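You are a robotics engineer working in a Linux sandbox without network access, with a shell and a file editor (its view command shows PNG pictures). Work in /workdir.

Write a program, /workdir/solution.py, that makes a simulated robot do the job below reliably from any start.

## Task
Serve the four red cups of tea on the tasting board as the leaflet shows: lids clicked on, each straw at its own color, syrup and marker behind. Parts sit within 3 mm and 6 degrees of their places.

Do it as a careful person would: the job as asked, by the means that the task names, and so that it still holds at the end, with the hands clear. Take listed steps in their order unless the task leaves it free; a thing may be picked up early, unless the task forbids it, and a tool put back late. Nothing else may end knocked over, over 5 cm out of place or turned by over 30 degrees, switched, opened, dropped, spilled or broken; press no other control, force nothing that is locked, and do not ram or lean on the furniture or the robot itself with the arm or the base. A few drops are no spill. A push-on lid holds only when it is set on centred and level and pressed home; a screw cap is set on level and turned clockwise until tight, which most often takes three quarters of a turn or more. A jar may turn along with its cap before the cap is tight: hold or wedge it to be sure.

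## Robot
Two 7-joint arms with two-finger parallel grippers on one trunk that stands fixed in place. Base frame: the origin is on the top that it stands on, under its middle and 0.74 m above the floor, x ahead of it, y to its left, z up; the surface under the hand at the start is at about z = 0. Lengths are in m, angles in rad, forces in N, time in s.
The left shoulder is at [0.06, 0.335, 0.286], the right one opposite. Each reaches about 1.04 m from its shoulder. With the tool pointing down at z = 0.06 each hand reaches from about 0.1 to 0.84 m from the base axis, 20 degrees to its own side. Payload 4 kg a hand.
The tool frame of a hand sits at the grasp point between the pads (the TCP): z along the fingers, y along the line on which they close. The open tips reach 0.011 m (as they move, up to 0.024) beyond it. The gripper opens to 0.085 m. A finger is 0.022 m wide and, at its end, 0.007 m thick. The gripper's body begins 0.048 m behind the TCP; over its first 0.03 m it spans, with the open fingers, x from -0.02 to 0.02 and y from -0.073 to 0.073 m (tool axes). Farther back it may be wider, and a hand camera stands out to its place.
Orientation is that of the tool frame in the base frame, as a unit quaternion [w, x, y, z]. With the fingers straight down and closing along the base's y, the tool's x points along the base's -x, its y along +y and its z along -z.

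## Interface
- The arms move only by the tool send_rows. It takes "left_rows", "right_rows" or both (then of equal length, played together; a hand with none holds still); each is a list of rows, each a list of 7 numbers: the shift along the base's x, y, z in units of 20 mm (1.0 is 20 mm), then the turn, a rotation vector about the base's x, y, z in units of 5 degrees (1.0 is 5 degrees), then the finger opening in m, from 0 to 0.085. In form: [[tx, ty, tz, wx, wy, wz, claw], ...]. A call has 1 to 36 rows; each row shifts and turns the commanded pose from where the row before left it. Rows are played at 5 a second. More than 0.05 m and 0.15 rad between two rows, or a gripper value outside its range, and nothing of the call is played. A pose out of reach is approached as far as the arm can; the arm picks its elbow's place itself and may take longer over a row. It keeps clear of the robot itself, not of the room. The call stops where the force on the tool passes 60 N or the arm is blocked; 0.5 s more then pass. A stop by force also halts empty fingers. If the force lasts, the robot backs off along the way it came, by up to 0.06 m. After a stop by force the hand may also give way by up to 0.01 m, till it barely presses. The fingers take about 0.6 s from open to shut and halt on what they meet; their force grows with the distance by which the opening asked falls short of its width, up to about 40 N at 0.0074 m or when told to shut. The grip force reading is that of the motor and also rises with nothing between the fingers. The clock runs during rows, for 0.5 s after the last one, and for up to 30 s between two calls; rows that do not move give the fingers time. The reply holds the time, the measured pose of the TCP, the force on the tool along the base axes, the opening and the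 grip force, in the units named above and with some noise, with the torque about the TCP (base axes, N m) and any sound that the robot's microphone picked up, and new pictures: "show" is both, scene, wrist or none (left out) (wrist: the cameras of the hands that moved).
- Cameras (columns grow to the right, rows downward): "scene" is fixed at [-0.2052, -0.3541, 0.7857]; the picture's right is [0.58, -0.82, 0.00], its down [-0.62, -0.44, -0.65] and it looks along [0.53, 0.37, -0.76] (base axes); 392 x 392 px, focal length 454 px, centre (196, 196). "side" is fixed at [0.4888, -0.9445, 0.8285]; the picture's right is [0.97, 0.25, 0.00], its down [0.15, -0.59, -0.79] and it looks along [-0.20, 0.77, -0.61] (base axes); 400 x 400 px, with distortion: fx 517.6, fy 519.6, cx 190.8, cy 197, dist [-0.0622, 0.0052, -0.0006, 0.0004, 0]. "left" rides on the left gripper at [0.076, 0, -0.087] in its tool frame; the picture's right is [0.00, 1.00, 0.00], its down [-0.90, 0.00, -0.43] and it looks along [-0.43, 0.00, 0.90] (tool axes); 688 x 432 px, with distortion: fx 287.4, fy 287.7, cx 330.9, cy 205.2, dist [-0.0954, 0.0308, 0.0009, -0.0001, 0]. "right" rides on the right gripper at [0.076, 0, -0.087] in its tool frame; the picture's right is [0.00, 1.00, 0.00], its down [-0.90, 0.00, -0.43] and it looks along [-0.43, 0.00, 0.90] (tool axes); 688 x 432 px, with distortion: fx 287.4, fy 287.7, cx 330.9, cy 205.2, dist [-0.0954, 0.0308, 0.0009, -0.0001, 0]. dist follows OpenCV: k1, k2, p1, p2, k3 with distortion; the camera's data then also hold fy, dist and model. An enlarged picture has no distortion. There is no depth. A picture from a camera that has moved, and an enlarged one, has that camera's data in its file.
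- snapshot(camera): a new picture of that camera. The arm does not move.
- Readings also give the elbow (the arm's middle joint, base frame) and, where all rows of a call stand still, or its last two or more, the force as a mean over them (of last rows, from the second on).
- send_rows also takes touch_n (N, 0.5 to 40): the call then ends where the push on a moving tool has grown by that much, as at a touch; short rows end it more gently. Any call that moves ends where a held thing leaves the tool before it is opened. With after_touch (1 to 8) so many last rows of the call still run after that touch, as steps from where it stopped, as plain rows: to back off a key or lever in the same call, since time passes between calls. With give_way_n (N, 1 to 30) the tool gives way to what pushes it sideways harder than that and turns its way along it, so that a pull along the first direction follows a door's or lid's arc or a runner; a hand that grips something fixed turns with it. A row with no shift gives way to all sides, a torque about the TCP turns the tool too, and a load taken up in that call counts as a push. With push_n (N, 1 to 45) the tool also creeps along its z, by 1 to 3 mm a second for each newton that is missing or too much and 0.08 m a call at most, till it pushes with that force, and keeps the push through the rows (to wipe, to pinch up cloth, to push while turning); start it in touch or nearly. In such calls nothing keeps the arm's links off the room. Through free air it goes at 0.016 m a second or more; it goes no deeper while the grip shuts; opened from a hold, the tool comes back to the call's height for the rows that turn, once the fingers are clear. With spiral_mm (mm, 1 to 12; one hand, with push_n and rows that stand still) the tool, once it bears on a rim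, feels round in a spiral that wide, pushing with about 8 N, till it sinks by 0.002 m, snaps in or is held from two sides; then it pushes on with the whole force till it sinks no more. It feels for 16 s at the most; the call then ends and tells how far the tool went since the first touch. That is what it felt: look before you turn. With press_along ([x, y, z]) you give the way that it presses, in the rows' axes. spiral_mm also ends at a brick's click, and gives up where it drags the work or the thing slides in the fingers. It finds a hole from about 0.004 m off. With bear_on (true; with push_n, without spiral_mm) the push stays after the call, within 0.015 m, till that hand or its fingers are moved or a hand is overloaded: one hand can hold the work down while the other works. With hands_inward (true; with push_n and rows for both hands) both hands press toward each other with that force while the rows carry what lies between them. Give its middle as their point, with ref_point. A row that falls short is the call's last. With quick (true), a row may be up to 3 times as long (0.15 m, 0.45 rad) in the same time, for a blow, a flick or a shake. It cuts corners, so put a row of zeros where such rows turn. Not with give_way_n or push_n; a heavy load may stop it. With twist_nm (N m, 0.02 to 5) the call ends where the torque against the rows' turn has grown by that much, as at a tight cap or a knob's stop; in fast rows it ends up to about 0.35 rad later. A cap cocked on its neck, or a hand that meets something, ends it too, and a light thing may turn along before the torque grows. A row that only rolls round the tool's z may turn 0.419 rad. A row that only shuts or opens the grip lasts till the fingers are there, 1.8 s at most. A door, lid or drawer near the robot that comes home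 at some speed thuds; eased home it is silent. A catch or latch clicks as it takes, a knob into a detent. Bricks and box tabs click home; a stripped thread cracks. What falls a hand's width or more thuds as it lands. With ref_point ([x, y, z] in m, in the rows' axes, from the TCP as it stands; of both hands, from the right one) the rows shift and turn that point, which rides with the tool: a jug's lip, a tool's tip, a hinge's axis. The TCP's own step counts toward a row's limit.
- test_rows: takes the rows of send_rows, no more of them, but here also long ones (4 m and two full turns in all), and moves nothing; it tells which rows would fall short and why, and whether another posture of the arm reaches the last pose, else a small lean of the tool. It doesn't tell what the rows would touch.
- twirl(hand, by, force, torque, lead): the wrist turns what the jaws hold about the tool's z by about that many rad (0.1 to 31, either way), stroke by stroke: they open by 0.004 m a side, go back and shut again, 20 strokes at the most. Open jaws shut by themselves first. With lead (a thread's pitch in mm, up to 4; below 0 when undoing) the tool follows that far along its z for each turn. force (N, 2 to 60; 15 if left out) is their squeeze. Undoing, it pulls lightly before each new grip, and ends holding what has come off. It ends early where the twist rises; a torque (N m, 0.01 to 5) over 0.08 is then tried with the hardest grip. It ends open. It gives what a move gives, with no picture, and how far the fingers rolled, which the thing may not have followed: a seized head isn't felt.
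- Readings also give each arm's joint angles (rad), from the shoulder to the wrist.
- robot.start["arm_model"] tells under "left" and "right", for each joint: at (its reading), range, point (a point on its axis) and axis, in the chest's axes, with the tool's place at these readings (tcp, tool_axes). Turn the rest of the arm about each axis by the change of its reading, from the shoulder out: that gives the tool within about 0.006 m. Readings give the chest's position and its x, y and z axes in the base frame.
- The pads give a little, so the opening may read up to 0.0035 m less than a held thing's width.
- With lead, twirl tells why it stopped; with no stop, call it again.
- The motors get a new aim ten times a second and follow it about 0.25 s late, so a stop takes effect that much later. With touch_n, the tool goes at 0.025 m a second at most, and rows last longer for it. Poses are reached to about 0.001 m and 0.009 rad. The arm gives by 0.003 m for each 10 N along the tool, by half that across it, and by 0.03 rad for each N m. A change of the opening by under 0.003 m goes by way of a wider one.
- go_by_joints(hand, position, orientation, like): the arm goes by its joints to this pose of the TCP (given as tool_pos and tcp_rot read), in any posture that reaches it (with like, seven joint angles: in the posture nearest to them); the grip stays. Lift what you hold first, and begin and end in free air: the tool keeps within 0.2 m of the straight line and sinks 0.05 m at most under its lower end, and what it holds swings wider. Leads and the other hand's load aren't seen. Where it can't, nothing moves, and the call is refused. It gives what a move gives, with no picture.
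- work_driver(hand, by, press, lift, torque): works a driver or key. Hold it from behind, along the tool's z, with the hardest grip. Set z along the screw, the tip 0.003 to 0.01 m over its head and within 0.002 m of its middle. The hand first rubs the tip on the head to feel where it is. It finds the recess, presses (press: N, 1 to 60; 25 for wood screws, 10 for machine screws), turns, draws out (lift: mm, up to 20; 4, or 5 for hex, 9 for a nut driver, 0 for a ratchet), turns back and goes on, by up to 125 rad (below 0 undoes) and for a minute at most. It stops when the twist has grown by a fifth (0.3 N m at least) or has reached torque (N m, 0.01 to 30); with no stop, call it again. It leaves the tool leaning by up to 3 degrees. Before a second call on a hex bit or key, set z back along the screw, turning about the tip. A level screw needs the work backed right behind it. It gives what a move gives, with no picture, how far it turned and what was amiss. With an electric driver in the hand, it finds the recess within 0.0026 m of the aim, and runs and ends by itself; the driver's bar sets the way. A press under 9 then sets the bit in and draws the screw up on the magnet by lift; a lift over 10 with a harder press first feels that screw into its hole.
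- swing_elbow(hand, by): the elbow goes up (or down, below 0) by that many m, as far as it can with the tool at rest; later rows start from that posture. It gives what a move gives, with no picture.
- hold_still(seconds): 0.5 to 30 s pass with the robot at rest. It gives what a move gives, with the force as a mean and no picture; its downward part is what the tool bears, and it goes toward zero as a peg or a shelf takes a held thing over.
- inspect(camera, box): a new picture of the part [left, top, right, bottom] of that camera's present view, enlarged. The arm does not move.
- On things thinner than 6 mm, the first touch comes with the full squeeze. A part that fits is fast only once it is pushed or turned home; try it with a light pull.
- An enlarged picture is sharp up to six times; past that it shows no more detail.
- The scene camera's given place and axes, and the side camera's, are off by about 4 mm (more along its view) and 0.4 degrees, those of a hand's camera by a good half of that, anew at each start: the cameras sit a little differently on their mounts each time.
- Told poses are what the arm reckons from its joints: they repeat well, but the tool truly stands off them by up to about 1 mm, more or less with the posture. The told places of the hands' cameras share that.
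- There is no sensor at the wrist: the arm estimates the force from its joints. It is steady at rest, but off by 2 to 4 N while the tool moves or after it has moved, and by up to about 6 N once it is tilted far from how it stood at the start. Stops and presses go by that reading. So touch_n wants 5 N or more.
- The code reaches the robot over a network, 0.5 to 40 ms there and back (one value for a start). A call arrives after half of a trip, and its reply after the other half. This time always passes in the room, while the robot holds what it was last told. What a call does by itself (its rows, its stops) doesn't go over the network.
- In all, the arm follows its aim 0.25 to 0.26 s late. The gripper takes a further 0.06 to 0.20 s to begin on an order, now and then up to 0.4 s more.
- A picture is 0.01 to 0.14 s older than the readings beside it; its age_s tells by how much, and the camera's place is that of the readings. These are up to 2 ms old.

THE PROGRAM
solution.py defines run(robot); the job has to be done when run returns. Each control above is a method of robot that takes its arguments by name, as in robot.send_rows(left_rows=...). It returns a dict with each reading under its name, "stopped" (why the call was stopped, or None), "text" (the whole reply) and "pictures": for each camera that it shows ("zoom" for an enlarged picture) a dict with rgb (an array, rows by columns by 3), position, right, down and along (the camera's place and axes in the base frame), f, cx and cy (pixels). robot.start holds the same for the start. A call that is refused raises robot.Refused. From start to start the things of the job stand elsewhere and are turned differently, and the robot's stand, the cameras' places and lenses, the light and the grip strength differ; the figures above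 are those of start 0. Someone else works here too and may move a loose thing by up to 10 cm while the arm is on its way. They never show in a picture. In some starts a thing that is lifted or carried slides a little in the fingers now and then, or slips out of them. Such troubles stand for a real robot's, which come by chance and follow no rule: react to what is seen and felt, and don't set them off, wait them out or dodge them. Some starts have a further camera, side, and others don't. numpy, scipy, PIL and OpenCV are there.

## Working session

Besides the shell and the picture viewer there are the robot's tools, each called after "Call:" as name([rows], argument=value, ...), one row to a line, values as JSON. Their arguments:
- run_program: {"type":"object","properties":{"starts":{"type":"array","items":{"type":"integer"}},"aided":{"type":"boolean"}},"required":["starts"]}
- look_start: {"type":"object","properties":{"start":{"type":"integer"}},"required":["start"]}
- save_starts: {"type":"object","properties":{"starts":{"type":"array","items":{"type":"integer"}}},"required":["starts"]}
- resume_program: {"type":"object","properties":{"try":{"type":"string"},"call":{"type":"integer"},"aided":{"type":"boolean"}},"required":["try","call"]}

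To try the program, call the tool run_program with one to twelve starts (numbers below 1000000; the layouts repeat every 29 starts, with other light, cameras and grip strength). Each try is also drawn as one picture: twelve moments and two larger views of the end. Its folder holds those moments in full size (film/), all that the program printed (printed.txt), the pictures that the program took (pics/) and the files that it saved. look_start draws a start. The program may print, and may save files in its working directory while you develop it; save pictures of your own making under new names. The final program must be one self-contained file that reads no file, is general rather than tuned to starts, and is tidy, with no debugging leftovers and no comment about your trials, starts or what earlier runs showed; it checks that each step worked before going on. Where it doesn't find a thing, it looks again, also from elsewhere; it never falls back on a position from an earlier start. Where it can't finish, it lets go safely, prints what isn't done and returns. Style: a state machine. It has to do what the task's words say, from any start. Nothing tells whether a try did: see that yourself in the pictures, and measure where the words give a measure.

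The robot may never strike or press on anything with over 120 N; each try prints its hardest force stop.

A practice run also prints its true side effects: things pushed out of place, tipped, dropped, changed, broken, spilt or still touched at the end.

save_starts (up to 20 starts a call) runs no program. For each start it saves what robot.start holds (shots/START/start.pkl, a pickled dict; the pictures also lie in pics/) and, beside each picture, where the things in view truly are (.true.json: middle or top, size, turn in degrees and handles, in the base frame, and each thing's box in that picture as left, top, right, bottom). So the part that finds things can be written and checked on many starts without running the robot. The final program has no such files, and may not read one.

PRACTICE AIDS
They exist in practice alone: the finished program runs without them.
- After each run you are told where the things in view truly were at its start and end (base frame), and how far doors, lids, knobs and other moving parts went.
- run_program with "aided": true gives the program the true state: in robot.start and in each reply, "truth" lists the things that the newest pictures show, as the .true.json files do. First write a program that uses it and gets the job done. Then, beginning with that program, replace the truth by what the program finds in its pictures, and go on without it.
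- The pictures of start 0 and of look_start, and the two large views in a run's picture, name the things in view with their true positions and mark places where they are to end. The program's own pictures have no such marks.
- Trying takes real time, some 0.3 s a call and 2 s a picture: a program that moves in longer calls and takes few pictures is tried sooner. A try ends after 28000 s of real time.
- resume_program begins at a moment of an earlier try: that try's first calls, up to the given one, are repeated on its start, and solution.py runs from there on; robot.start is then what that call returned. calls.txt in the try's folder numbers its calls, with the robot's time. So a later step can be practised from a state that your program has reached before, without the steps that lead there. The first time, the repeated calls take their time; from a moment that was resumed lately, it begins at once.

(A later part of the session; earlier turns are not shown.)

```bash
cd /workdir && ls runs/077_start163/pics | sed -n '100,206p' | tr '\n' ' '; echo; sed -n '215,330p' runs/077_start163/calls.txt | tr '\n' ';'; cat base.py exp9.py mkres.py; cat src/r_res.py; cat cases.py | head -60
```

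```text
223_zoom.png 227_zoom.json 227_zoom.png 236_zoom.json 236_zoom.png 237_zoom.json 237_zoom.png 239_zoom.json 239_zoom.png 250_zoom.json 250_zoom.png 258_zoom.json 258_zoom.png 261_zoom.json 261_zoom.png 272_left.json 272_left.png 276_left.json 276_left.png 279_left.json 279_left.png 282_left.json 282_left.png 286_left.json 286_left.png 289_left.json 289_left.png 292_left.json 292_left.png 295_left.json 295_left.png 299_zoom.json 299_zoom.png 302_zoom.json 302_zoom.png 305_zoom.json 305_zoom.png 308_zoom.json 308_zoom.png 312_zoom.json 312_zoom.png 317_zoom.json 317_zoom.png 324_zoom.json 324_zoom.png 325_zoom.json 325_zoom.png 327_zoom.json 327_zoom.png 339_zoom.json 339_zoom.png 342_zoom.json 342_zoom.png 347_zoom.json 347_zoom.png 352_zoom.json 352_zoom.png 353_zoom.json 353_zoom.png 355_zoom.json 355_zoom.png 367_zoom.json 367_zoom.png 370_zoom.json 370_zoom.png 373_zoom.json 373_zoom.png 378_zoom.json 378_zoom.png 379_zoom.json 379_zoom.png 381_zoom.json 381_zoom.png 390_zoom.json 390_zoom.png 393_zoom.json 393_zoom.png 397_zoom.json 397_zoom.png 403_zoom.json 403_zoom.png 404_zoom.json 404_zoom.png 406_zoom.json 406_zoom.png 412_zoom.json 412_zoom.png 417_zoom.json 417_zoom.png 422_zoom.json 422_zoom.png 429_zoom.json 429_zoom.png 430_zoom.json 430_zoom.png 432_zoom.json 432_zoom.png 442_zoom.json 442_zoom.png 445_right.json 445_right.png 449_right.json 449_right.png 452_right.json 452_right.png 455_right.json 455_right.png 
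215 293.3 s send_rows;216 294.6 s send_rows;217 294.6 s inspect;218 295.6 s test_rows;219 300.1 s send_rows;220 304.6 s send_rows;221 304.9 s test_rows;222 310.5 s send_rows;223 316.0 s send_rows;224 316.0 s inspect;225 317.1 s send_rows;226 319.2 s send_rows;227 319.2 s inspect;228 321.0 s send_rows;229 322.8 s send_rows;230 322.9 s test_rows;231 327.3 s send_rows;232 330.7 s send_rows;233 331.9 s send_rows;234 333.0 s send_rows;235 333.1 s test_rows;236 336.7 s send_rows;237 336.7 s snapshot;238 336.8 s test_rows;239 339.8 s send_rows;240 339.8 s snapshot;241 339.9 s test_rows;242 342.4 s send_rows;243 342.5 s snapshot;244 342.6 s test_rows;245 345.7 s send_rows;246 345.8 s snapshot;247 353.4 s test_rows;248 359.1 s send_rows;249 359.1 s snapshot;250 359.2 s test_rows;251 362.2 s send_rows;252 362.2 s snapshot;253 362.3 s test_rows;254 365.3 s send_rows;255 365.3 s snapshot;256 365.4 s test_rows;257 368.3 s send_rows;258 368.4 s snapshot;259 376.4 s test_rows;260 382.1 s send_rows;261 382.2 s inspect;262 382.3 s test_rows;263 385.2 s send_rows;264 385.3 s inspect;265 385.4 s test_rows;266 387.9 s send_rows;267 387.9 s inspect;268 388.1 s test_rows;269 391.2 s send_rows;270 391.2 s inspect;271 401.9 s test_rows;272 405.0 s send_rows;273 405.1 s inspect;274 406.1 s send_rows;275 407.0 s send_rows;276 409.8 s send_rows;277 410.7 s send_rows;278 410.7 s inspect;279 411.8 s send_rows;280 412.7 s send_rows;281 413.9 s send_rows;282 415.6 s send_rows;283 415.8 s test_rows;284 421.7 s send_rows;285 421.7 s inspect;286 421.9 s inspect;287 423.6 s send_rows;288 423.6 s inspect;289 425.4 s send_rows;290 426.3 s send_rows;291 427.2 s send_rows;292 428.1 s send_rows;293 429.1 s send_rows;294 430.0 s send_rows;295 434.8 s send_rows;296 435.8 s send_rows;297 436.7 s send_rows;298 438.2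 s send_rows;299 438.3 s inspect;300 442.0 s test_rows;301 445.5 s send_rows;302 445.6 s inspect;303 446.6 s send_rows;304 447.6 s send_rows;305 450.3 s send_rows;306 450.3 s inspect;307 451.6 s send_rows;308 453.3 s send_rows;309 453.5 s test_rows;310 460.4 s send_rows;311 460.4 s inspect;312 460.6 s inspect;313 462.3 s send_rows;314 462.3 s inspect;315 464.0 s send_rows;316 464.9 s send_rows;317 465.9 s send_rows;318 466.8 s send_rows;319 467.7 s send_rows;320 468.7 s send_rows;321 473.5 s send_rows;322 474.4 s send_rows;323 475.4 s send_rows;324 476.9 s send_rows;325 477.0 s inspect;326 479.7 s test_rows;327 483.2 s send_rows;328 483.2 s inspect;329 484.3 s send_rows;330 487.0 s send_rows;import numpy as np, cv2, pickle, json, time
from scipy.spatial.transform import Rotation as Rot
np.set_printoptions(precision=4,suppress=True,linewidth=200)
DOWN = np.diag([-1.0, 1.0, -1.0])
def rz(a): return Rot.from_rotvec([0,0,a]).as_matrix()
def tool(yaw=0.0, pitch=0.0):
    return rz(yaw) @ Rot.from_rotvec([0,pitch,0]).as_matrix() @ DOWN
def q2m(q): return Rot.from_quat([q[1],q[2],q[3],q[0]]).as_matrix()
def m2q(m):
    q=Rot.from_matrix(m).as_quat(); return [float(q[3]),float(q[0]),float(q[1]),float(q[2])]
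class X:
    def __init__(s, robot):
        s.r=robot; s.last=robot.start; s.n=0; s.log=open('log.txt','w')
        s.claw={h:min(0.085,s.last[h+'_width']) for h in ('left','right')}
        s.cmd={h:(s.pos(h),s.rot(h)) for h in ('left','right')}
    def pos(s,h): return np.array(s.last[h+'_tool_pos'])
    def rot(s,h): return q2m(s.last[h+'_tcp_rot'])
    def rep(s,h,tag=''):
        p,R=s.cmd[h]; L=s.last
        print(h[0],tag,'at',s.pos(h)*1e3,'e',((s.pos(h)-p)*1e3).round(1),(Rot.from_matrix(s.rot(h)@R.T).as_rotvec()*1e3).round(0),'F',L[h+'_contact_force'],'w',L[h+'_width'],L[h+'_grip_force'],'q',np.round(L[h+'_joint angles'],2),'t',L['clock'], s.extra(),file=s.log,flush=True)
    def move(s,h,p=None,R=None,claw=None,step=0.04,astep=0.14,hold=1,**kw):
        p0,R0=s.cmd[h]
        p=p0 if p is None else np.array(p,float); R=R0 if R is None else R
        if claw is not None: s.claw[h]=claw
        d=p-p0; w=Rot.from_matrix(R@R0.T).as_rotvec()
        n=max(1,int(np.ceil(max(np.linalg.norm(d)/step,np.linalg.norm(w)/astep))))
        rows=[[*map(float,d/n/0.02),*map(float,w/n/np.radians(5)),s.claw[h]]]*n+[[0,0,0,0,0,0,s.claw[h]]]*hold
        s.cmd[h]=(p,R)
        while rows:
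            s.last=s.r.send_rows(**{h+'_rows':rows[:36]},**kw); rows=rows[36:]
            if s.last['stopped'] or 'out of reach' in s.last['text'] or 'push_n' in kw:
                if 'touch_n' in kw and 'line' in (s.last['stopped'] or ''):
                    u=d/np.linalg.norm(d); s.cmd[h]=(p0+u*((s.pos(h)-p0)@u),R)
                else: s.cmd[h]=(s.pos(h),s.rot(h))
                break
        s.rep(h,str(kw) if kw else '')
        return s.last
    def by(s,h,d,**kw): return s.move(h,s.cmd[h][0]+np.array(d),**kw)
    def joints(s,h,p,R,like=None):
        kw={} if like is None else {'like':list(like)}
        s.last=s.r.go_by_joints(hand=h,position=list(map(float,p)),orientation=m2q(R),**kw); s.cmd[h]=(np.array(p,float),R); s.rep(h,'joints')
    def still(s,h,t=0.5):
        s.last=s.r.hold_still(seconds=t); s.rep(h,'still')
    def extra(s):
        return [l[:230] for l in s.last['text'].split('\n') if not l.startswith(('left_','right_','clock','chest')) and 'joints allow' not in l and 'so far' not in l]
    def snap(s,c,name=None):
        r=s.r.snapshot(camera=c); p=r['pictures'][c]
        s.n+=1
        pickle.dump((p,r.get('truth'),{k:v for k,v in s.last.items() if k not in('pictures','truth')}),open(f'{name or s.n}.pkl','wb'))
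        return p
    def zoom(s,c,box,name=None):
        r=s.r.inspect(camera=c,box=box); p=r['pictures']['zoom']
        s.n+=1
        pickle.dump((p,r.get('truth'),{k:v for k,v in s.last.items() if k not in('pictures','truth')}),open(f'{name or s.n}.pkl','wb'))
        return p
    def grip(s,h,w,n=1):
        s.claw[h]=w
        s.last=s.r.send_rows(**{h+'_rows':[[0,0,0,0,0,0,w]]*n}); s.rep(h,f'grip {w}')
def proj(p,P):
    d=np.array(P)-p['position']; c=np.array([d@p['right'],d@p['down'],d@p['along']])
    return np.array([p['cx']+p['f']*c[0]/c[2],p['cy']+p['f']*c[1]/c[2]])
def box(p,P,w):
    u,v=proj(p,P); h=w*432/688
    u=np.clip(u,w/2,688-w/2); v=np.clip(v,h/2,432-h/2)
    return [int(u-w/2),int(v-h/2),int(u+w/2),int(v+h/2)]
def run(robot):
    x = X(robot)
    h = min(('left', 'right'), key=lambda h: x.pos(h)[2])
    def lids():
        r2 = robot.snapshot(camera='scene')
        r3 = robot.snapshot(camera=h)
        seen = set()
        for t in (r2.get('truth') or []) + (r3.get('truth') or []):
            if ('lid' in t['name'] or 'cup' in t['name']) and np.linalg.norm(np.array(t['centre'][:2]) - x.pos(h)[:2]) < 0.03 and t['name'] not in seen:
                seen.add(t['name'])
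                print('   ', t['name'], t['centre'], t['tilt'], t['foot_top_z'], file=x.log)
    def rel(d):
        x.last = robot.send_rows(**{h + '_rows': [[*(np.array(d) / 0.02), 0, 0, 0, x.claw[h]], [0, 0, 0, 0, 0, 0, x.claw[h]]]})
        x.rep(h)
    lids()
    x.grip(h, 0.043)
    rel([0, 0, -0.012]); lids()
    for i in range(2): rel([0, 0, (x.last[h + '_contact_force'][2] - 1) / 3300])
    lids()
    for d in ((0, 0.004), (0, -0.008), (0.004, 0.004), (-0.008, 0)):
        rel([0, 0, 0.0015])
        rel([*d, 0]); lids()
        rel([0, 0, -0.0015])
        x.grip(h, 0.066); lids()
        x.grip(h, 0.043)
# mkres.py RUN START k : a practice piece that restores the job's knowledge at NOPLAN k
from t36 import *
import base64,zlib,sys
run,start,k=sys.argv[1],sys.argv[2],int(sys.argv[3])
scene_of(run); D=Dump(run); st=pickle.load(open(f'shots/{start}/start.pkl','rb'))
st['pictures']={c:{a:b for a,b in p.items() if a!='rgb'} for c,p in st['pictures'].items()}; st.pop('truth',None)
blob=dict(start=st,scene=pickle.load(open(f'runs/{run}/scene.pkl','rb')),n=D.d['noplan'][k],fix=D.d['fix'],gains=D.d['gains'])
open('src/r_res.py','w').write('''
import base64, zlib
_B = pickle.loads(zlib.decompress(base64.b64decode(%r)))
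_init = Job.__init__
def _ji(self, robot):
    now = robot.start; robot.start = _B['start']; _init(self, robot); robot.start = now
    for a in self.arms: a.read(now); a.camera_fix = _B['fix'][a.side]; a.colour_gains = _B['gains'][a.side]
    sc, d, n, K = self.scene, _B['scene'], _B['n'], {k.name: k for k in LEAFLET_ORDER}
    sc.board = Body(BOARD, *n['board']); sc.stands = [Block(**b) for b in d['stands']]
    sc.parts = [Part(K[k], Body(K[k].shape, f, a), l) for k, l, f, a in n['parts']]; sc.parts[n['part']].astray = True
    r = sc.stands[0]; sc.leaflets = Leaflets(r.centre + 0.045 * level(r.yaw), level(r.yaw))
    sc.clutter = Clutter.__new__(Clutter); sc.clutter.tree = spatial.cKDTree(d['clutter'])
    hole = lambda sh, sp: Body(sh, np.array([*sp, 0.0]))
    sc.seats = [Seat('bottle', SYRUP, hole=hole(BIG_HOLE, BIG_HOLE_SPOT)), Seat('marker', MARKERS, hole=hole(SMALL_HOLE, SMALL_HOLE_SPOT))]
    for i, (sp, c) in enumerate(zip(RING_SPOTS, d['seats'])):
        cup = Seat('cup', CUPS, i, hole=hole(RING, sp)); lid = Seat('lid', LIDS, below=cup); sc.seats += [cup, lid, Seat('straw', STRAWS, c, below=lid)]
    for s, i in zip(sc.seats, n['seated']): s.part = None if i is None else sc.parts[i]
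Job.__init__ = _ji
Job.survey = lambda self: State.CHOOSE
''' % base64.b64encode(zlib.compress(pickle.dumps(blob))).decode())

import base64, zlib
_B = pickle.loads(zlib.decompress(base64.b64decode('eJzNfHl4FVXy9oWETcENRFSEjAuym0DY1UYRrhKBAQQVRQjhhgRDEpIbFgUBEQG5OoNe3JABVFQcQMQNEGlEDcgusu87Is6AMrgB8uvu23Wo8566kHme7/mc/KHk7U6d91TVOVXdp6pHJk768mDA+xkerR0pUxhOLwhH3X+WKwzn5eeH+kY7RhLDoSHh6ANLSgcCGTl5GY+2TEpumHxRTigz3Cucl5fTKz+vsGXSQ8kNm6Q2blzfvZbczP1f49TGzXv6t2Xk9yrIC3t3JddPauDek1I/KcX9xfm3f1dGXm44PSPcKzOvICNE9ybr9wzIGxDKDce5ODi7bzjLY9e8SUoM6leQnU8Ckxv6YP+87NxwUnpuv5yQz7yJR7xZcqMYuRap3q+NmnrSm3pUm6U4vzVq2KRRqj9aKKdP3mDvzxvF7k9pkdLC/X/T5OaNel5UkN0vCxSUmty8hTdA4ybNPRU1atGkibqT68jVjje5cyqK3XUBHcVuiqek2FVdSzEM1RRDQU8pDVs0T/X4N/M00ji1kaeY2OybunNLcZygiaum1OQWNN45PaU0a57i/X2TZo1jinJuysgKFYaTHBVlh7Pzcv3pJ8fu84g3at6kOd2WPsRj8hCpJTk5NTa3+kkPNaDflc7qcw04aM+e0UgZz4WjwYD/E6mkOXK0Z7R20Nrb5+M5w7sPCFrDZpVPqXVkaNDaFPjmk6se2BeKVOQO7d1NkoL2X/t0WP/jzNNB67iP0KVQ5ArTw/U/Nv4RilzMPP6CN7MVEA1aH319XZX9i76NXAqLwLm04BX359XI5cZS8Oc+r8El3ROvDlqHBi3/sMUDlwXt+Ze583o3aB1u1bdH9Vnlg9Z79I9T4UX9n/hte7B1oqOmIRv+IB6ezWPy1q872PuO8c2C1vK/N9hT6dqBQWv/oF5bZv9zaihyib5GYvdvq9f/8MbMtUF703+Ob7lrXRVHgiP5zImPQ5FK2kqJ3U46VyoRlF9ZWDsXVGhFvpYubCu2tpj+L8PlxQxwhbnIYlM6u9jTfNA+NL/z0TE15getk54C2gWt065F+nR0jFPxnoWPNLGC1q/+Pa0T2k5fsWT0FYoKM0HxylNXflR4NGjv655Y7YXwIscEw/41MatgrmMCffnF7r+m6b6j1ds0CI5UOl3fPnLlvS/3csx7bh2693q3k8Ktlv7fKbW4l21CTcPISqX7QqFI+fzsjHBRgTNWLDplhHJD3j/LK8KRqrlFA/KHNnSsWxBqOKAoJ5ydXlCQPjQaqdirIOSYvDBcUJQRjr7gLH3vzmikXG7f2C0vRNMCY6JtSvWJjo12idZOK5WWMCaa1ShSpm94aH7I/ZPSmc2j48fFriZESt0a7dixY/uzzo/3n7RAONpnfJtqY452nl9jzEq7zBvPtyzVYYP1zHMHfqq5/rAVdS5HynjmiGalZKW6o2U15WPd7vx1q1IdnqrU6aD9XNHAayvtOWyTIry/TuybNzj3PH+8qfsPt3x68167xYfLBy2eussqHpA68pPWh+zY0Ok5ebn9zvPXF7e7qaj0q3usvCtGL1kxfac9+/eHB3z1h//XpTKjwdaPV810fyKlM4Y4v2XFPML5bSj7rUx6v1CvQsez3/hlzdaqY+sV0Zx1S8WnkZ13fMzX9220mjyy8J6KpTfby+q0fH7liC0l1F96o27JdWc29vV23GrQpvrRfU3b2yXS391/PV2tcPMPVkxIG+viG2s/EVmw3Sqh/vy7/b+2fWne0FkPBFsP/JlrLzyHfnO1l/2W/1um+9vAU43dH4dvdqE02TKxEWtP2lAh6/qc+fb6wK7SFZ6Zajl6utse3sGf9DW685QZkNc3lBONlC1I75ud7vzDtFSiu12X2FBjhq374MGTO61Zs7f0GtTpCWt5udsmd5u6vYSGiv5cttfL94aUoZYtnP9s2ePtSmaoVvlrxq3f9YPlC7ESu1/SYN6UkhqK7j4988f1Hfq0tnxp//uGmuYFz3sdQxVm98W9L/58veke22/vnzH5y6S5h6yPrjy18t9fnyihoV7OdfeDg/asCduzAnn/5Y60cciRWinl99jvNFndquM3O63LHmv6z9vvP1zCHal+6Op9D1y11ye82/4t5dCcmw4cVIYaWX+V87PaN1S/rbFQ6u9H0/zdyTPUyFtjd17IUI4D/3P2lvfsmGMVqbUcM1RLq4SGe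j33pWc77W5VVBSpkF4woFfsPsdcWWNdm5VO99OVvXOTvpw8Y78TwItuanfRW/c62dWdW5a+ed8uJ7tqmfX+q3f0crKrYHLrFv884WRXg76rc8+MkJNdJb+x+aLbBoYc0zmJQogi75LyeXdNrDPu78HW/j+8iLqk1EvFp9YXbgq29v8Rin+vNX33guaTuwScIW4/9sjyiuHz3Lsk0P3qy+8+My3Y2v9HnHsdlvluTqPygzmUxmys4f6rZtBeknN9VoUNk2IU5laeWTe5WyPncv+qNToN6q3nB9ayts2PpW6aHrS+aZQ+7NptnYPWlxO/6dhqddPY5fUr7n/76aU3O+nlq6UdlV4ctDa83Kvsz9F2scs7u9a66vPPZgSt99MP/BI6M8HJ5L1Mplzs8t5QvW+/SK8ctIa76VqPp4PW5qeX1ho55R7/csa4UPS9Ts5zQJv6Mx4bkhO0vn5tT9HPZ653JpmYPiRb5UBmFmMf55PYs8pzxqB19Naml6cmfg9z3OsMUumpDkF749zx027ucl/Q+i6/5aknJvqX973/ZaMV978TtI4cdPPKz4L2e3ePWPl8y7qxy0c2NX/6wfYnnfTOTYVPHQ5aS59s/cnI1Fz/r91b6ywLWt9X955mgna742Wfnb9wWSw96zDcdoUF7bp+nmafy7/KFuY4u443y/Gxn1AkwUm/8SmJtDPbE9UyFKng5fQ8SySpQbt7bPSg5Y8co6FQdZ/P54Isi7IedtfZnlju/PkHtT/ekufkzgs+znuhyXondx7W48uBHw5xcudPjlz6W0HQWXqX1L9i9qg5bu58YP7jO467ufPKRfWiW0NZ+/63V1bWUVxTdpw1NeWezk/OfCFob/h91tbvbr8T/G3Jda46VwXtHe7FHv921tSAr1wvil0u/mrAw7/P2uY4VNfnTnToX9VZU87zWrfJt8Uub7x2YNFzf3kxaG8ftXn7f8aecS47W1rXX9bGLm+7cect10xd7DzA/drsw9cbv+ZcHlhx3qQj+/Cys0gLR20JWl944ro60/tP3OVk8eVk/yut+O1jU+YF7a0xh4MnjnVfjzmel32X85hz9ZpyvfLWB+3vYh4au7znLy92+ezWps7KWLjsspV1nB33gPv75amxy4e91Kh00D7Yc1XGj3ckBa1XYrtE7LIXkNMcRz28bthTH+0oDtrtuaN29Taz9HMPUeceZ7LOsHWUdTamjdo3XjwkIci08ZTzv83bT4b6lyoVCODisbqUWVTqjdxb1DgxnRJ6bvFcwzhZxIlQvnicgMWeq8r0yUsv6BsnPrfSH4eyLPFh6Ktfqr4y/+Viq/GwosYj7l1gx1KuaV7qIchNS3g62v8WZ6rj29z9x/En1pw4e8y6+pcvHux37FEVev3fbboeOO/PcW+op50gXRhOz+3r7UDu3Mo6swwXhOTJ+RSqdTqz/8aaBRut07M3/StYJWxNu3TPyM1/vBpLnBLCeflu8hx76RFLAooK2bukClnpOZm9CrMfc5/z33KcyHlKd9bWY3uDc6o87jBKGJo+2LnyUI3Z9w+eGyhyWPW/zRn3vIy+T2xUqVzdTdaJ8oMqpu79xp62pudzNTs/7jHqf1cp1ylei72l6t+2FFsy/dt517yspG+PoPXJRbflO1mEo+27vQs5ex8qd/vdgSI3XKcXhD011Y4kZBTlR9NKn5fR/IV1zxTnbrQWFo4J5W+fZncatuq1H7ZNLomFyUIXsmBJLBx2tNfVEZtW6rxsM8pM2Jv9sPNwmdJ1x5FnZ1jf/e2yFTXLTfnT2Cacl+3PEx7efvWIjdaOL2b36rPoU/vl7s9XSaj56p/G9vy+2WDm8K0pT2y0pvx90dRmWYut97dfNq7j7y//CWwjCU6mEu14XrbzVsx+ouUY23pn2IDeb8343CqcWza185FOf4Zuxzliz0/2lmo7O77xyddW9Xm/VLiqyWdW5o23Lbh0S8f/TbLV7Bvbv9HtG2vn3Cqbp7bdaE/akPPR2skP2f+TZP/x78x9lR/OtDt+NmHuraNX2j9+fui161974E8g6563FTgRIZLYJ6foAoFpVr1/X3l/zU1W53FjXr/yj2/tPvelfv/LqyP/DH/4zBEbSczPzn30/JQXdB52KqvOJmv3lT+OXnjtWrvi9LpnVvca+qdRLtOvIBSK8+qCOK/99fI5dW7ZZGVmvDW373ff2N//XLC0Z/M/j3PZoaGcnLzB5yfdvFy/6l/etMl69f75za+dv8KuffpkrTfqDPkztuGKhUMLivKT+uSFwzmhC+zH9RLa/Hrg9C6r3QuBAWf/us2+oVv1LmOnP/JnLMSyA9ILHg0VXIBwrclVM4tSN1lpz6yuOHXSJrvNqi0Vd08Z9v9fz6FIuYyconDYYWyM2+GzcucGvnP+g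riyvNd6m99Y4o65Z8bkA/bvT/RfFH5hnMXwwIj+Ij6tOG2zJeAjq8wR8dZ9LtvC8SUFWZ97/1+1SpNPOPIhHPkQnvRACxnfeeMmadw9Q46IOM6LcJwX4fHmlTS3QMN7X9JgqTQvwnFeCm8wb7UkZ8nyQWskvHffVmsl3PlZJ/Lp0EfEp03+UsRHHqn1jYS3bjZexJPGHBXxwLcd1ovzSpor4tNyr/hWnO+isIz/belGkQ/4g+JTb6yIo58oPuAnSj/gJ0o/4CeKD/hJ4N0fY/wn/muVhKM/EI7+oOSAPyg54A+Eoz8Qjv5AOPoD4egPhKM/KD7gD2pe4A+KD/iDmi/4g+Jz0Wb5fvATxRP8RPEEP1F6Az9RPHGfJL3hPkk8wU8UH/CTaW0//kLyE8LRTwhHP1FywE+UHPATwtFPCEc/IRz9hHD0E8LRTxQf8BM1L/ATxQf8RM0X/ETxAT9R/O/ovVGUA/6j+IP/KP7gP0qf4D+KP/iP4gP+o/iD/yg+cfwn8McGDW+997EvJb8iHP2KcPQrJQf8SskBvyIc/Ypw9CvC0a8IR78iHP1K8QG/UvMCv1J8wK/UfMGvFB/wK8Uf/ErJAb9S/MGvFH/wK6VP8CvFH/xK8QG/UvzBrxQf8CvFB/xqzzDrK0+fJ2uvknD0N8LR35Qc8DclB/xNyQF/Ixz9jXD0N8LR3whHfyMc/U3xAX9T8wJ/U3zA39R8wd8UH/A3dT/4leIJfqV4gl8pvYFfKZ7gV0pv4FeKJ/iV4gN+pfiAX02rllgs+RXhRnz0cSM+khyMjyQH4yPJwfjo40Z89HEjPvq4ER993IiPPm7ER+KD8ZHmhfGR+GB8pPlifCQ+GB+JP8ZHkoPxkfhjfCT+GB9JnxgfiT/GR+KD8ZH4Y3wkPhgfiQ/Gxw+Xi/5GuBE3fdyImyQH4ybJwbhJcjBu+rgRN33ciJs+bsRNHzfipo8bcZP4YNykeWHcJD4YN2m+GDeJD8ZNuh/jI/HE+Eg8MT6S3jA+Ek+Mj6Q3jI/EE+Mj8cH4SHzi+VVas63avtfp2WWSvxFuxE0fN+ImycG4SXIwbpIcjJs+bsRNHzfipo8bcdPHjbjp40bcJD4YN2leGDeJD8ZNmi/GTeKDcZP4w/6m5GA8Jf4YT4k/xlPSJ8ZT4o/xlPhgPCX+GE+JD8ZT4oN5Gukzjh9Oe+UVEe99+JSGjzzaebnkt4Sj3xKOfqvkgN8qOeC3Sg74LeHot4Sj3xKOfks4+i3h6LeKD/itmhf4reIDfqvmC36r+IDfqvvBPxVP8E/FE/xT6Q38U/EE/1R6A/9UPME/FR/wT8UH/FPpDfxT8QH/VHqI45+tmzyyjeNJY6t+Lfkt4ei3hKPfKjngt0oO+K2SA35LOPot4ei3hKPfEo5+Szj6reIDfqvmBX6r+IDfqvmC3yo+4LfqfvBbxRP8VvEEv1V6A79VPMFvld7AbxVP8FvFB/xW8QG/VXoDv1V8wG+VHsBvFZ84fps0eomG77l+e0wPvz2xzxZwx74yPqu6iBt5iI8beQjJwTyE5GAeQnIwDyE5mIfQvDAP8XEjD/FxIw/xcSMP8XEjDzmnt/XivDAPIT6Yh9B8MQ8hPpiH0P2YbxBPzDeIJ+YbpDfMN4gn5hukN8w3iCfmG8QH8w3ig/kG6Q3zDeKD+QbpAdaF4gPrQvGJty7WXb9diwuLp67w7aj5P+G4jgjHdaRwWEeEO361V8KNfMnHjXyJ5GO+RHIwXyI5mC+RHMyXaL6YL/m4kS/5uJEv+biRL53Tg4gb+dI5u4i4kS/RfDFfIj6YL9H9mC8RT8yXiCfmS6Q3zJeIJ+ZLpDfMl4gn5kvEB/Ml4oP5EukN8yXig/kS6QHzJeID60vxgfWl9ADrK6lH35We/P0z9tsCjuuLcFxfCof1RTiuL8JbP7JQxI18j3hivkfjYr5HcjDfIzmY75EczPdID5jv+biR7/m4ke/RfDHfO6cfETfyPZoX5nvEB/M9mi/me8QH8z26H/M94on5HvHEfI/0hvke8cR8j/SG+R7xxHyP+GC+R3ww3yO9Yb5HfDDfIz1gvkd8MN8jPrDulB5g3Xn+HdO/tu4Ix/Wo8EVhEcd1RziuO8JxfSn5sL6UfFhfSg6sLyUH1peSA+uLcFxfhOP6IhzXl9InrC+mBxHH9aXmBetL8YH1xewi4ri+1P2wvhRPrI8inrC+lN6wbop4Yt0U6Q3rpogn1k0RH1hfig+sL6U3WF+KD6wvpQdYX4oPrC/FB9aX0gOsL8+PhXVEOPq/uh/8n3Cj7ovkYN0XycG6L5KDdV8+btR9+bhR9+XjRt2Xjxt1Xz5u1H0RH6z7onlh3Rfxwbovmi/WfREf8H91P9aDEU+sByOeWA9GesN6MOKJ9WCkN6wHI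55YD0Z8sG6Q+ID/K72B/ys+4P9KD+D/ig/4v+ID/q/0AP7v+avg54Qb9Ww+btSzkRysZyM5WM9GcrCezceNejYfN+rZfNyoZ/Nxo57Nx416NuKD9Ww0L6xnIz5Yz0bzxXo24oP1bHQ/1rMRT6xnI55Yz0Z6w3o24on1bKQ3rGcjnljPRnyw7pH4gJ8rvYGfKz7g50oP4OeKD/i54gN+rvSAeZTrl4KfE27kMz5u5DMkB/MZkoP5DMnBfMbHjXzGx418xseNfMbHjXzGx418hvhgPkPzwnyG+GA+Q/PFfIb4YD5D92M+QzwxnyGemM+Q3jCfIZ6Yz5DeMJ8hnpjPEB/MZ4gP5jOkN8xniA/mM6QHzGeID+YzxAfzGdJDHD8fmXNYxFuXn7VDnFf3S3Zq8cL1Y2FdEG7kOT5u5DkkB/MckoN5jo8beY6PG3mOjxt5jo8beY6PG3kO8cE8h+aFeQ7xwTyH5ot5DvHBPIfuxzyHeGKeQzwxzyG9YZ5DPDHPIb1hnkM8Mc8hPpjnkH4wn6FxMZ+h+WI+Q+NiPkPjYj5D88V8nvjUGCPiuC4Un4X37BD5wHpR+o+zXva8kS/i035cL+IjrSa7xPlu/03DvXUirDvCjbzLx428i+Rg3uXjRt7l40be5eNG3uXjRt7l40beRXww76J5Yd5FfDDvovli3kXjYh5F88V8ieRjvkTzxXyJ5ov5Eo2L+RLNF/Mlmi/mS8QH8yWaL+ZLxAfzJeKD+RLpAZ8LaL6wXpR8WBdqXrAulHxYF2pesC7UuLAu1LjPviTicddLnYd3c9zzb8G+hBvnZT5unJf5uHFe5uPGuRiNi+diPm6ci9G4eC5G4+K5mI+j/glH/Ss+oH+lB9C/Ghf07K3zgFdnddAW8GnX3CLiS06cOSDi0FdIOPbfEY79d4RjX6HCU8qLOL5fJRzfCykc3q8qPUxqI+LOfiXjwb37RD3AOabSA5yzKD3AOYvC4X2v0gO871V6gHMWhTcbr5+/uPu4O9+siQdFHPyBcPQHwtEfFA7+QDj6A+HoD4SjPygc/IFw9AfCjfMvwsEflB7AH5QewB8UDv6g9AD+oPSA526kBzx3IxzP3UgPeO5GesBzN8Lj+EPvyx7QcC+uB7z89qCEo/8oHPyHcPQfwtF/FA7+Q7jRN+3jRt+0j6P/KBz8h3D0H6UH8B+Fg/8oPYD/KD2A/ygc/EfpAfxH6QH8R+kB/Efh4D9KD+A/Sg/gPwoH/1F6AP/x8j/BfwhH/1E4+A/h6D+Eo/8oHPvcfdzoc/dxo8/dx40+d8LBfwg3zvtID3jeRzie95EewH+UHsB/FA7+o/QA/qP0AP6j+IPdFQ52V/zB7l5+L9idcLS7wsHuhKPdCUe7KxzsTjjanXC0O+Fod4WD3QlHuys9gN0VDnZXckDP3nORoDeFg94IR70RjnpTOOiNcOP7CT5ufD/Bx438zX1vIozrPZ8EhPcG7vN8QHjP4OPx7se82nvOEeQQjnIIN56z3Lxcut99ngl4efUaLZ66ebY730GL10p4vPudvF3Dvecf4X7tOxtb1/zSdf+MyRz3nosZrn3XQsC99w8C7r1/kOS4z2cC7j1nCLj3/kHAvfcPAu7lrQLu5SkSHzf+SPNy9ydpXu77Okk+6FP7ToU03zh69p5PGa59X0LA0S7a9yUkOWAX7fsSAo520b4vIeBoF+37EgKOdtG+LyHNC+yifV9Cmi/YS/tehDQu2Ev7XoQ0LthL+86DgKO9tO88SHLAXtp3HgQc7aV950HA0V7adx4EHO2lfedBmhfYS/vOg8TH7duS9AB21L7bIPEBO2rfbZD4gB217yoIONpR+66CJAfsqH1XQcDRjtp3FQQc7ah9V0HA0Y7adxWkeYEdte8qSHzAjtp3EiQ+YEftOwmSfsCO2ncSJD7u+z2Ga983EHC0u/Z9A0kO2F37voEkB+yufd9AwNHu2vcNBBztrn3fQOIDdte+byDxAbtr3yuQxgX7at8rkPQA9tW+VyDpAeyrfWdAwI39mX9nQJKD+zP/zoAkB/dn/p0BATf2Z/6dAQE39mf+nQGJD+7P/DsDEh/cn/l3AyQ94P7Mvxsg8cH9mX83QOKDcZZ/N4Cvd97vL+DGfs77/SU5uJ/zfn9JDu7nvN9fwI39nPf7C7ixn/N+f4kP7ue831/ig/s579+XxsV9m/fvS3rAfZv370t6wH2b99cLuLFv8/56SQ7u27y/XpKD+zbvrxdwY9/m/fUCbuzbvL9e4oP7Nu+vl/jgvs375SU94H7O++UlPrif8355iQ/u57xfnuFaf7qAo921/nRJDthd60+X5IDdtf50AUe7a/3pAo521/rTJT5gd60/XeIDdtf6zaVxwb5av7mkB7Cv1m8u6SGOfb3zcYZr/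d0CjnbX+rslOWB3rb9bkgN21/q7BRztrvV3CzjaXevvlviA3bX+bokP2F3r15bGBbtr/dqSHsDuWr+2pAewu9aXLY0bzx/cc3a+b/A+aAE34gXvg5bkYLzgfdCSHIwXvA9awI14wfugBdyIF7wPWsCNeMH7oKV5YbzgfdDSfDEu8L5maVyMC7yvWRoX4wLva5bGBf/R+pel+cbxH69Og+9LvF9YwsHftH5hATfiF+8XluRj/OL9wpIcjF+8X1jAjfjF+4UF3IhfvF9Y1oOIG/GL9wtLfDB+8f5faVyMX7z/V9IDxi/e/yvpAeMX7/OVxgU/1Pp8pXHj+KF3HsH3Q95vK+Hgn1q/rYB753cCbsRf3m8rjYvxl/fbSnIw/vJ+WwE34i/vtxVwI/7yfltZPyJuxF/ebyvxwfjL+2elcTH+8v5ZSQ8Yf3n/rKQHjL+8T1YaF+Mv75OVxgW/1fpPBRz9UOs/FXD0N63/VJID/qb1n0pywN+0/lMBR3/T+k8FHP1N6z+V+IC/af2nEh/wN63/VMLBD7U+U4kP+KHWZyrxAT/U+kylccEPtX5SSQ/gh1o/qTRf2D+1flKGa32gAo5+qPWBSnLwnJT3gUpy8JyU94EKuHFOyvtABdw4J+V9oBIfPCflfaASH/BDrQ9UwvFclfd7SnzwXJX3e0p8wA+1fk9pXPBDra9T0gP4odbXKc0X/FDr65T4uHUFDNf6NwXcOC/m/ZuSHDwv5v2bkhw8L+b9mwJunBfz/k0BN86Lef+mxAfPi3n/psQHz4t5/6aE4zky79OU+OA5Mu/TlPjguT/v05TGBf/U+jElPYB/av2Y0nzBP7V+TIkP+KfWdyngRhznfZeSHIzjvO9SkoNxnPddCrgRx3nfpYAbcZz3XUp8MI7zvkuJD8Zx3ncp4RjHeX+lxAfjOO+vlPhgHOf9lZJ8jNe8X1Lij3GZ90VK84rjb14/C98/eT+jgBvxmvczSnIwXvN+RgE34jXvZxRwI17zfkYBN+I172eU5oXxmvczSvPFuMz7E6VxMS7z/kRpXIzLvD9RGhfjMu9DlORj/OV9iJKeMf7yPkRpXnH8zetD5Psk7+MTcCP+8j4+SQ7GX97HJ+BG/OV9fAJuxF/exyfxwfjL+/gkORg3eV+exB/jI+/Lk/i7fVvSuBg3eV+exB/jJu/Lk+yFcZP35Ul8MK/jfXkM1/rXBNx4L8r71ATceP/J+9QYrvVhCbhXxyvgXh2vhLv1zwLu1T8LuFf/LOFu/bOAe3XvAu7VvUu4W/cu4F7du6QHt+5d0gO8f9P6sCQ9wHsPrQ9Lwt26boZr/VMS7tZjCzjaUeufEnC0o9Y/JeBoR61/SsLBjlr/lICjHbX+KUkPYEetf0rSA75H5f1Tkh7wPSrvn5LwOHb0+iD4PsD7ngQc7a71PQk42l3rexJwtLvW9yTgaHet70nCwe5a35OkB7C71vck6QHsrvU9SXoAu2t9T5IewO5a35OEg921vieex/J+JQFHu2v9SgKOdtf6lQQc7a71Kwk42l3rV5JwsLvWryTpAeyu9StJegC7a/1KEn+wi9ZPJOBoF62fSMLBLlo/kYCjXbR+IgkHu2j9RAKOdtH6iXgey/uABBznq/UBCTjOV+sDEnBj/+F9CtfcsvPGsqNmcNzLXwTcy3sF3Mt7BdyLtwLu7dMC7j0fMVyr8xdwL88XcC/Pl+TAfLU6fwHH+Wp1/gKO89Xq/CU+7r4lyXfrx6R5xdGPl/8zXKu3F3DUp1ZvL8kBfWr19gKO+tTq7QUc9anV2ws46lOrt5fkgz61+nlJPuhTq28XcNSzVt8uyQE9a/XtkhzQs1bfLuCoZ62+XcBRz1p9u8QT9KbVpXP/5HXjAo560+rGJTm43nnduCQH1zuvGxdwY73zunEBN9Y7rxuX5OC65vXekpw4+vTeC3G/5XXaAm7sA7xOW5KD+wCv05bk4D7A67QF3NgHeJ22gBv7AK/Tlnjiuub11RJ/0KdWFy3gxnrnddGSHFzvvC5akoPrnddFC7ix3nldtIAb653XRUtywG+1emZJDu6fvJ6Z4VodsoCjnrU6ZEkO6FmrQ5bkgJ61OmQBRz1rdcgCjnrW6pAlnqBPrX5Y4h9Hn957P4m/+76L4Vo9sICj/rV6YEkO6F+rB5bkgP61emABR/1r9cACjvrX6oElnqB/rY5X4g/61+p4Jf5x9O+9b+TrhdfZCrix//A6W0kO7j+8zlaSg/sPr7MVcGP/4XW2Am7sP7zOVuKJ+wyvj5X4437O62Ml/mAXrT6WryNejyrgxj7G61EF3NjHeD2qJAf3MV6PKuDGPsbrUQXc2Md4PaqsBxE39jFeRyrxx32M15FK/MFeWh0pX1+8blPA0Y5a3aaAG/skr9uUxsV9k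tdtSnJwn+R1mwJu7JO8blPAjX2S123K+hFxY5/k9ZYSf9wneb2lxB/3SV5vyXCt7lHA0V5a3aOAo720ukdJDthLq3sUcLSXVvco4Ggvre5R1oOIo720ukSJP9hLq0uU+IO9tLpESb57PshwrT5QwNFeWn2gJAfspdUHSnLAXlp9oICjvbT6QAFHe2n1gRJPsJdWvyfxB3tp9XsSf7CXVqcnyY9nL/fck+FaHZ2Aox21OjpJDthRq6OT5OD7TF5HJ+DG+0xeRyfgxvtMXkcn8QQ7anVuEn+wo1bnJskBe2l1a5I+49jLO6fm65TXmwm4sX/yejNJDu6fvN5MkoP7J683E3Bj/+T1ZgJu7J+83kziifsnrweT+OP+yevBpPvBXlp9F193vP5KwI39kNdfSXJwP+T1VwJu7Ie8/krAjf2Q119JfHDf4/VREk/c93h9lMQT9r0Ar58RcJSj1VFIuHvuI+DeeZyAe+dxEu6exwm4dx4n4N55nIB757ASDvmwVkch4JgPa3UUPE/j9Q8C7p1DSbh77ibg3rmbgKP+tfoHAUf9a/UPEg761+ofBBz1r9U/SDg+j/D6B0kP+DzC6x8kPbjn4Nyfed2CgKO9tLoFCQd7aXULAo720uoWBBztpdUtSDjYS6tbkPQA9tLqFiQc7KXVLUh6AHtpdQt8n+d1BQKOdtHqCiQc7KLVFQg42kWrKxBwtItWVyDhYBetrkDSA9hFO98XcNSPdr4v4aAf7XxfwFE/2vk+jy/8/F3ADT78/Hr5oMVTr7llNse9eCXgATcuCbgXlwXci8sM186FBdzLHwQceWrnwpIc4KmdCwt4PJ5e/sBw7RxWwHFe2jmsJAfmpZ3DSnJgXto5rIDjvLRzWG4vfk4q4Dgv7ZxUkoN+xc9JJTnoV/ycVMBxXto5KbcjP5cUcMMP+bmkJAf9kJ9LSnLQD/m5pIAb9uLngAJu+Bs/B5TkoL/xc0BJDvobPwcUcOSvna8JOPLXztckOcBfO1+T5AB/7XxNwOPxR7/Szq0EHOelnVtJcmBe2rmVJAfmpZ1bCTjOSzu34nbk5z4CbvgbP/eR5KC/8XMfSQ76Gz/3EXBjvfBzH25Hfj4i4IYf8vMRSQ76IT8fkeSgH/LzEQE37MXf/wu44W/8/b8kB/2Nv/+X5KC/8ff/Ao78tffhAo78tffhkhzgr70Pl+QAf+19uIDH449+pb03FnCcl/beWJID89LeG0tyYF7ae2MBx3lp740Zrr1HFXCcl/YeVZID89Leo0pyYF7ae1QBN+zF3xMKuOFX/D2hJAf9ir8nFHBjXfD3CQLu5fkS7ub5Au49Bwm49xwk4e5zkIB7z0EC7j0HcT3z524Bx3lpz90SDvPSnrsFHOelPXcLOM5Le+4WcO+5m9uRP88KOM5Xe56VcJiv9jwr4Dhf7XlWwHG+2vMsz5P586aAI3/teZPnq/w5rtXuTs++lDuP4976EnBvfQi4t74Yrj1nCTiOqz1nSXJgXO05S5LjrmuGa89HAo58tOcjSQ7w0Z6PJDnAR3uuEXDDLvy5RpKDduHPNZIc4KM9pwi4YS/+nCLJQXvx5xRJDvDRnjsEHPlozx2SHOCjPXdIcoCP9rwg4MhHe16Q5AAf7XlBkoP24nm+gBv24nm+JAftxfN8SQ7ai+fnAm7Yi+fnkhy0F8/PJTloL55vC7hhL55vS3LQXjzfluQAHy1/FnDko+XPkhzgo+XPkhzgo+W9Ao58tLxXkgN8tLxXkgN8tHxVwJGPlq9KcoCPlq9y/fA8U8AN/fM8k9ud53UC7uUDEu7mAwLu5QMC7uUDfF48HxNw5KPlYxIOfLR8TMDj8fHyMa43ni8JOPLR8iUBRz5avhQv37hi9JIV09t+zHHPvgzX8gQBRzlaniDJcf2E4VrcF3CUr8V9SQ7I1+K4gBt64HFckgPytbgs4Chfi8uSnDjyvXXKcC3+CjiOq8VfSQ6Mq8VfSY67X3H98Pgr4IaeefyV5KAdefyV5AAfLf4KuGEXHn8lOWgXHn8lOcBHi78CbtiLx19JDtqLx19JDvDR4q+AIx8t/kpygI8WfxmuxVkBx3G1OCvJgXG1uCngKF+Lm5KcOPJxXlrcFHBDbzxucnvxeCfg3n7O+fA4JeAoR4tTAu7FKc6TxxcBRznaPnmkVkr5WdUXGvuegMe739Mzw7V9TMBRjraPSXLcdcFwbV8ScJSv7UuSHJCv7TMCbuiB7zOSHJCv7RsCbuiH7xuSHJCv7QMCjvK1fYDh2vpluLYeBTze/ShfW1/cLtw/Pa898ZnhnwIe735vXIZr/ingKEfzT0mOq3+Ga/4p4Chf80/On/uhgBvz5X7IeXJ/E3BjvtzfGK75lYCjHM2vGK75VTz93Nts/B29Dy4x9CDg8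e73xmW4pgcBRzmaHhiu6UHAUY6mB4ZreiA8Go72iZQpDKWHC6M9o7X7bysVCPT/zv3PYvc/q5z/hIoipXKjw6O1I4n56QXhaFqlSFn3D0J93b/o2DGtdFqZtAppCWmJaRXTAmnlOqaVSiubVj4UKdMnL72gbzQrJSs1LTAmmtV0bLRLtLZzNcH5pVWkdGbz6PhxMSwhy+rYsWP7s86P95+0gMNrfJtq7w6/ZOnUZ4utn6/NGDxu3QL79Mwf13foM82jLchNS3g62v/m0oHA+DZ3N50z/eS/zx6z6oYn/Vp5dL6/cgIB/3e7iX89cN6f495QT0cjZdy5ezqqHUnIKMqPppUWJ+YPX+2bfe0/aldQbP3j2yov7pr9uX31nGadUppNKgnzdif+ccdSh1nOhuUZZz+6y9q5ufE1h7qMsLeM/v3hzEPt7NcPjCp6z7k+YcfbxdaBUXa13RMuWX3vCKtl8oGJ3x8aZf183Z43C5zr7lBhx6apjlhHw+dju/rK126ulVVs/RYNDBrxyEp7RLsz77X8NVoStrf8NH/FaWe0GQl17nm0Rjtrd/Mx+2vk97DKr2ta6uTwtnbTpE7f5TjX37+hdO7pZuPs2V16ZCRN7GHfP7v9iUebjbNmt1w2rT+yDZyX7fvLKiwMTyq2/n6g4MicO8dbtz20vMGxy0uk26+uabDmNWe0nZv3rB9erq3VsnKbI3X3jLbbt3j8+IloO7ttxqZxh5zrSSe3Fb59utC+pN5bywftGm3dPf7U2pyEsPV8mS/uegrZljov2y7dL5q0Y06xdXpri8+Op8+1zyb9ePqDRiViu71KrTtcSzY6fqxC3R1trad/az9l4ldj7cWZ6z9staStvf94hcKzzvXve5T+sHWlxtaOsn+59Z9fjbWuX9l7xjsTGtmfpx2bzjwhkpCT3Tfa8bxsu9c/NMj6uNj6Yd61Iy+z59pVmpZ5Y9DC90rCtuqdfb8944xWdLzT6Pzv2lo/J/bd1uLgfVaFmYcL2nzY1s6c+O47rm4fnFhx08oThXa7tgtarP/pPnt74tfzD/9UaB34Ym32QabbbEfs+cl+lFyzZ/kvi62Rm14es+yasdb4xRXebji/RGSbNyn61HXbq9qVLX//D22t12okljr2RQ9r16PvPdZrblv7pszrnjjqXG/Ze1Wpn74baP9x46Nnr1/Xw/5+7Imjqw8PtGa90vXmI/8V2Td/ypzwYmaxlfDqmN2XDlxpH6kVeeeT90tE9tR/8g/udwZLKapXucXsdlbl2cc7rEgosm+6eMTTDY7dZb9QePrSv7k7xrCN3y1qOsYKvLn7kcSLi6x3mrd+8KfUMfatH9TfX/hfkf1s3ZauZ6PF1jfHygXf+fpzO+H2+nUaTSkR2YmRLqtcN7jp+/r2oXfaWjdc3rbR0qRuVvfbTmz49ERbOzX7wQarnetHH176fnKfYdbBSnsz+lfqZl8xKPJm1Yxhds7YnMMrmdOWKQwXpA+OOtEnO/dROZoQ60kf3xUcNa7YeuLSNTNq56y096b03HVi1sslYb328roNf3A31arvrl/zZjurWc+TLddGB1qfrjv43lO/3GU/t/z5L9xt6tsPt9V7KTTOrtDg7KkaUwbaNX6blXdV33HWb4se330/U/E/HLGRMv0KQqHc83N+ZtrynKyVxVZynduTu819xlo2pdonH04vEedRuU03THbGfP3ax578I/0+OzBt2YzXt422vxx07w2fPHmfdfbJK+a6lujZ8ueyCfXbWxPntN967bbR1qJho64cMbG9fer1/OWvMU1XLBxaUJSf1CcvHM4JXWCfqJfQ5tcDp3dZ7V4IDDj71232Dd2qdxk7/RG7BLQpsl4o8pYkMru0yw5IL3g0VHABwkurVO9aO3WTFV7w+V9fmrTJfr3up9uuGTusJHr+f0w45htlh4ZycvIGn985Vt+2tsfw1cXWnmM1Vp0cNNeeXrRn1qhNJXKOty6/vrC3Y9xjZ4JLGpbvZk9M+TX9bM3x9lUXVZ3RfkdX68nVW7/a5lyv3Gd2sNbBwfbfO89ot/aG8dZVfWc3uGrjYOvtJTWG344Ondgnpyh0fsppFzdY0ufD9dZP83Z1q1x5lf3W0BrbfqvVrySUf0o+c93gw8esQbf/8nbr0U9ar/9lxm8vzvzAHj5lweI6Mz6wOuRn7x163QhrzOP3tZ3s3Ffj1CePXPT2aOvbxXXXDDh7zC6799KtVsNhPuVQJHFQdmhwNC2rKJKQmT3ES2HLFGT3ywoLMyirZpDccXoo67GNN1nOZGdMatPFeu655AnvHkq36h6ZOe/X5Zl2tQnpFa+umWX/+uK7n57seGcsh07MCWVeQO70b684cvPlre2C9XmVkl/rbNesMfbjzAYDrZQJjap0TLjDP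jTz8k+XrW1vPbZsV2FStbu8pVTk7CHp2bmFLvn+Pzty4mfTqRfKpisGAjnWok8ft14c/pxHuv+ZeAL7V0xwKVe8KGWQdaDSUGvSveO9vygqavh/vMpAhg==')))
_init = Job.__init__
def _ji(self, robot):
    now = robot.start; robot.start = _B['start']; _init(self, robot); robot.start = now
    for a in self.arms: a.read(now); a.camera_fix = _B['fix'][a.side]; a.colour_gains = _B['gains'][a.side]
    sc, d, n, K = self.scene, _B['scene'], _B['n'], {k.name: k for k in LEAFLET_ORDER}
    sc.board = Body(BOARD, *n['board']); sc.stands = [Block(**b) for b in d['stands']]
    sc.parts = [Part(K[k], Body(K[k].shape, f, a), l) for k, l, f, a in n['parts']]; sc.parts[n['part']].astray = True
    r = sc.stands[0]; sc.leaflets = Leaflets(r.centre + 0.045 * level(r.yaw), level(r.yaw))
    sc.clutter = Clutter.__new__(Clutter); sc.clutter.tree = spatial.cKDTree(d['clutter'])
    hole = lambda sh, sp: Body(sh, np.array([*sp, 0.0]))
    sc.seats = [Seat('bottle', SYRUP, hole=hole(BIG_HOLE, BIG_HOLE_SPOT)), Seat('marker', MARKERS, hole=hole(SMALL_HOLE, SMALL_HOLE_SPOT))]
    for i, (sp, c) in enumerate(zip(RING_SPOTS, d['seats'])):
        cup = Seat('cup', CUPS, i, hole=hole(RING, sp)); lid = Seat('lid', LIDS, below=cup); sc.seats += [cup, lid, Seat('straw', STRAWS, c, below=lid)]
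    for s, i in zip(sc.seats, n['seated']): s.part = None if i is None else sc.parts[i]
Job.__init__ = _ji
Job.survey = lambda self: State.CHOOSE
from off import *
import glob, os
KIND={k.name:k for k in LEAFLET_ORDER}
def all_cases(pat='02[23]_*'):
    for d in sorted(glob.glob('runs/'+pat)):
        if not os.path.exists(d+'/cases.pkl'): continue
        run=d[5:]; D=Dump(run)
        for i,c in enumerate(pickle.load(open(d+'/cases.pkl','rb'))):
            c['run']=run; c['D']=D; c['id']=run[:3]+'s'+run[9:]+'.'+str(i); yield c
if __name__=='__main__':
    ims=[];names=[]
    for c in all_cases():
        t=c['truth']
        if t and t['tilt']==0 and t['foot_top_z'][0]<0.002: continue
        if c['kind']=='cup': continue
        p=np.array(t['centre']) if t and t['tilt'] else c['at']
        vs=[c['D'].view(n) for n in c['views']]
        v=min(vs,key=lambda v:apart(v.lens.origin,p)+(0 if v.shows(p[None])[0] else 1))
        px=v.lens.project(p)
        ims.append(cv2.getRectSubPix(v.rgb.astype(np.uint8),(170,170),(float(px[0]),float(px[1])))); names.append(c['id'])
    sheet(ims,'a.png',7,1.15,names)
```

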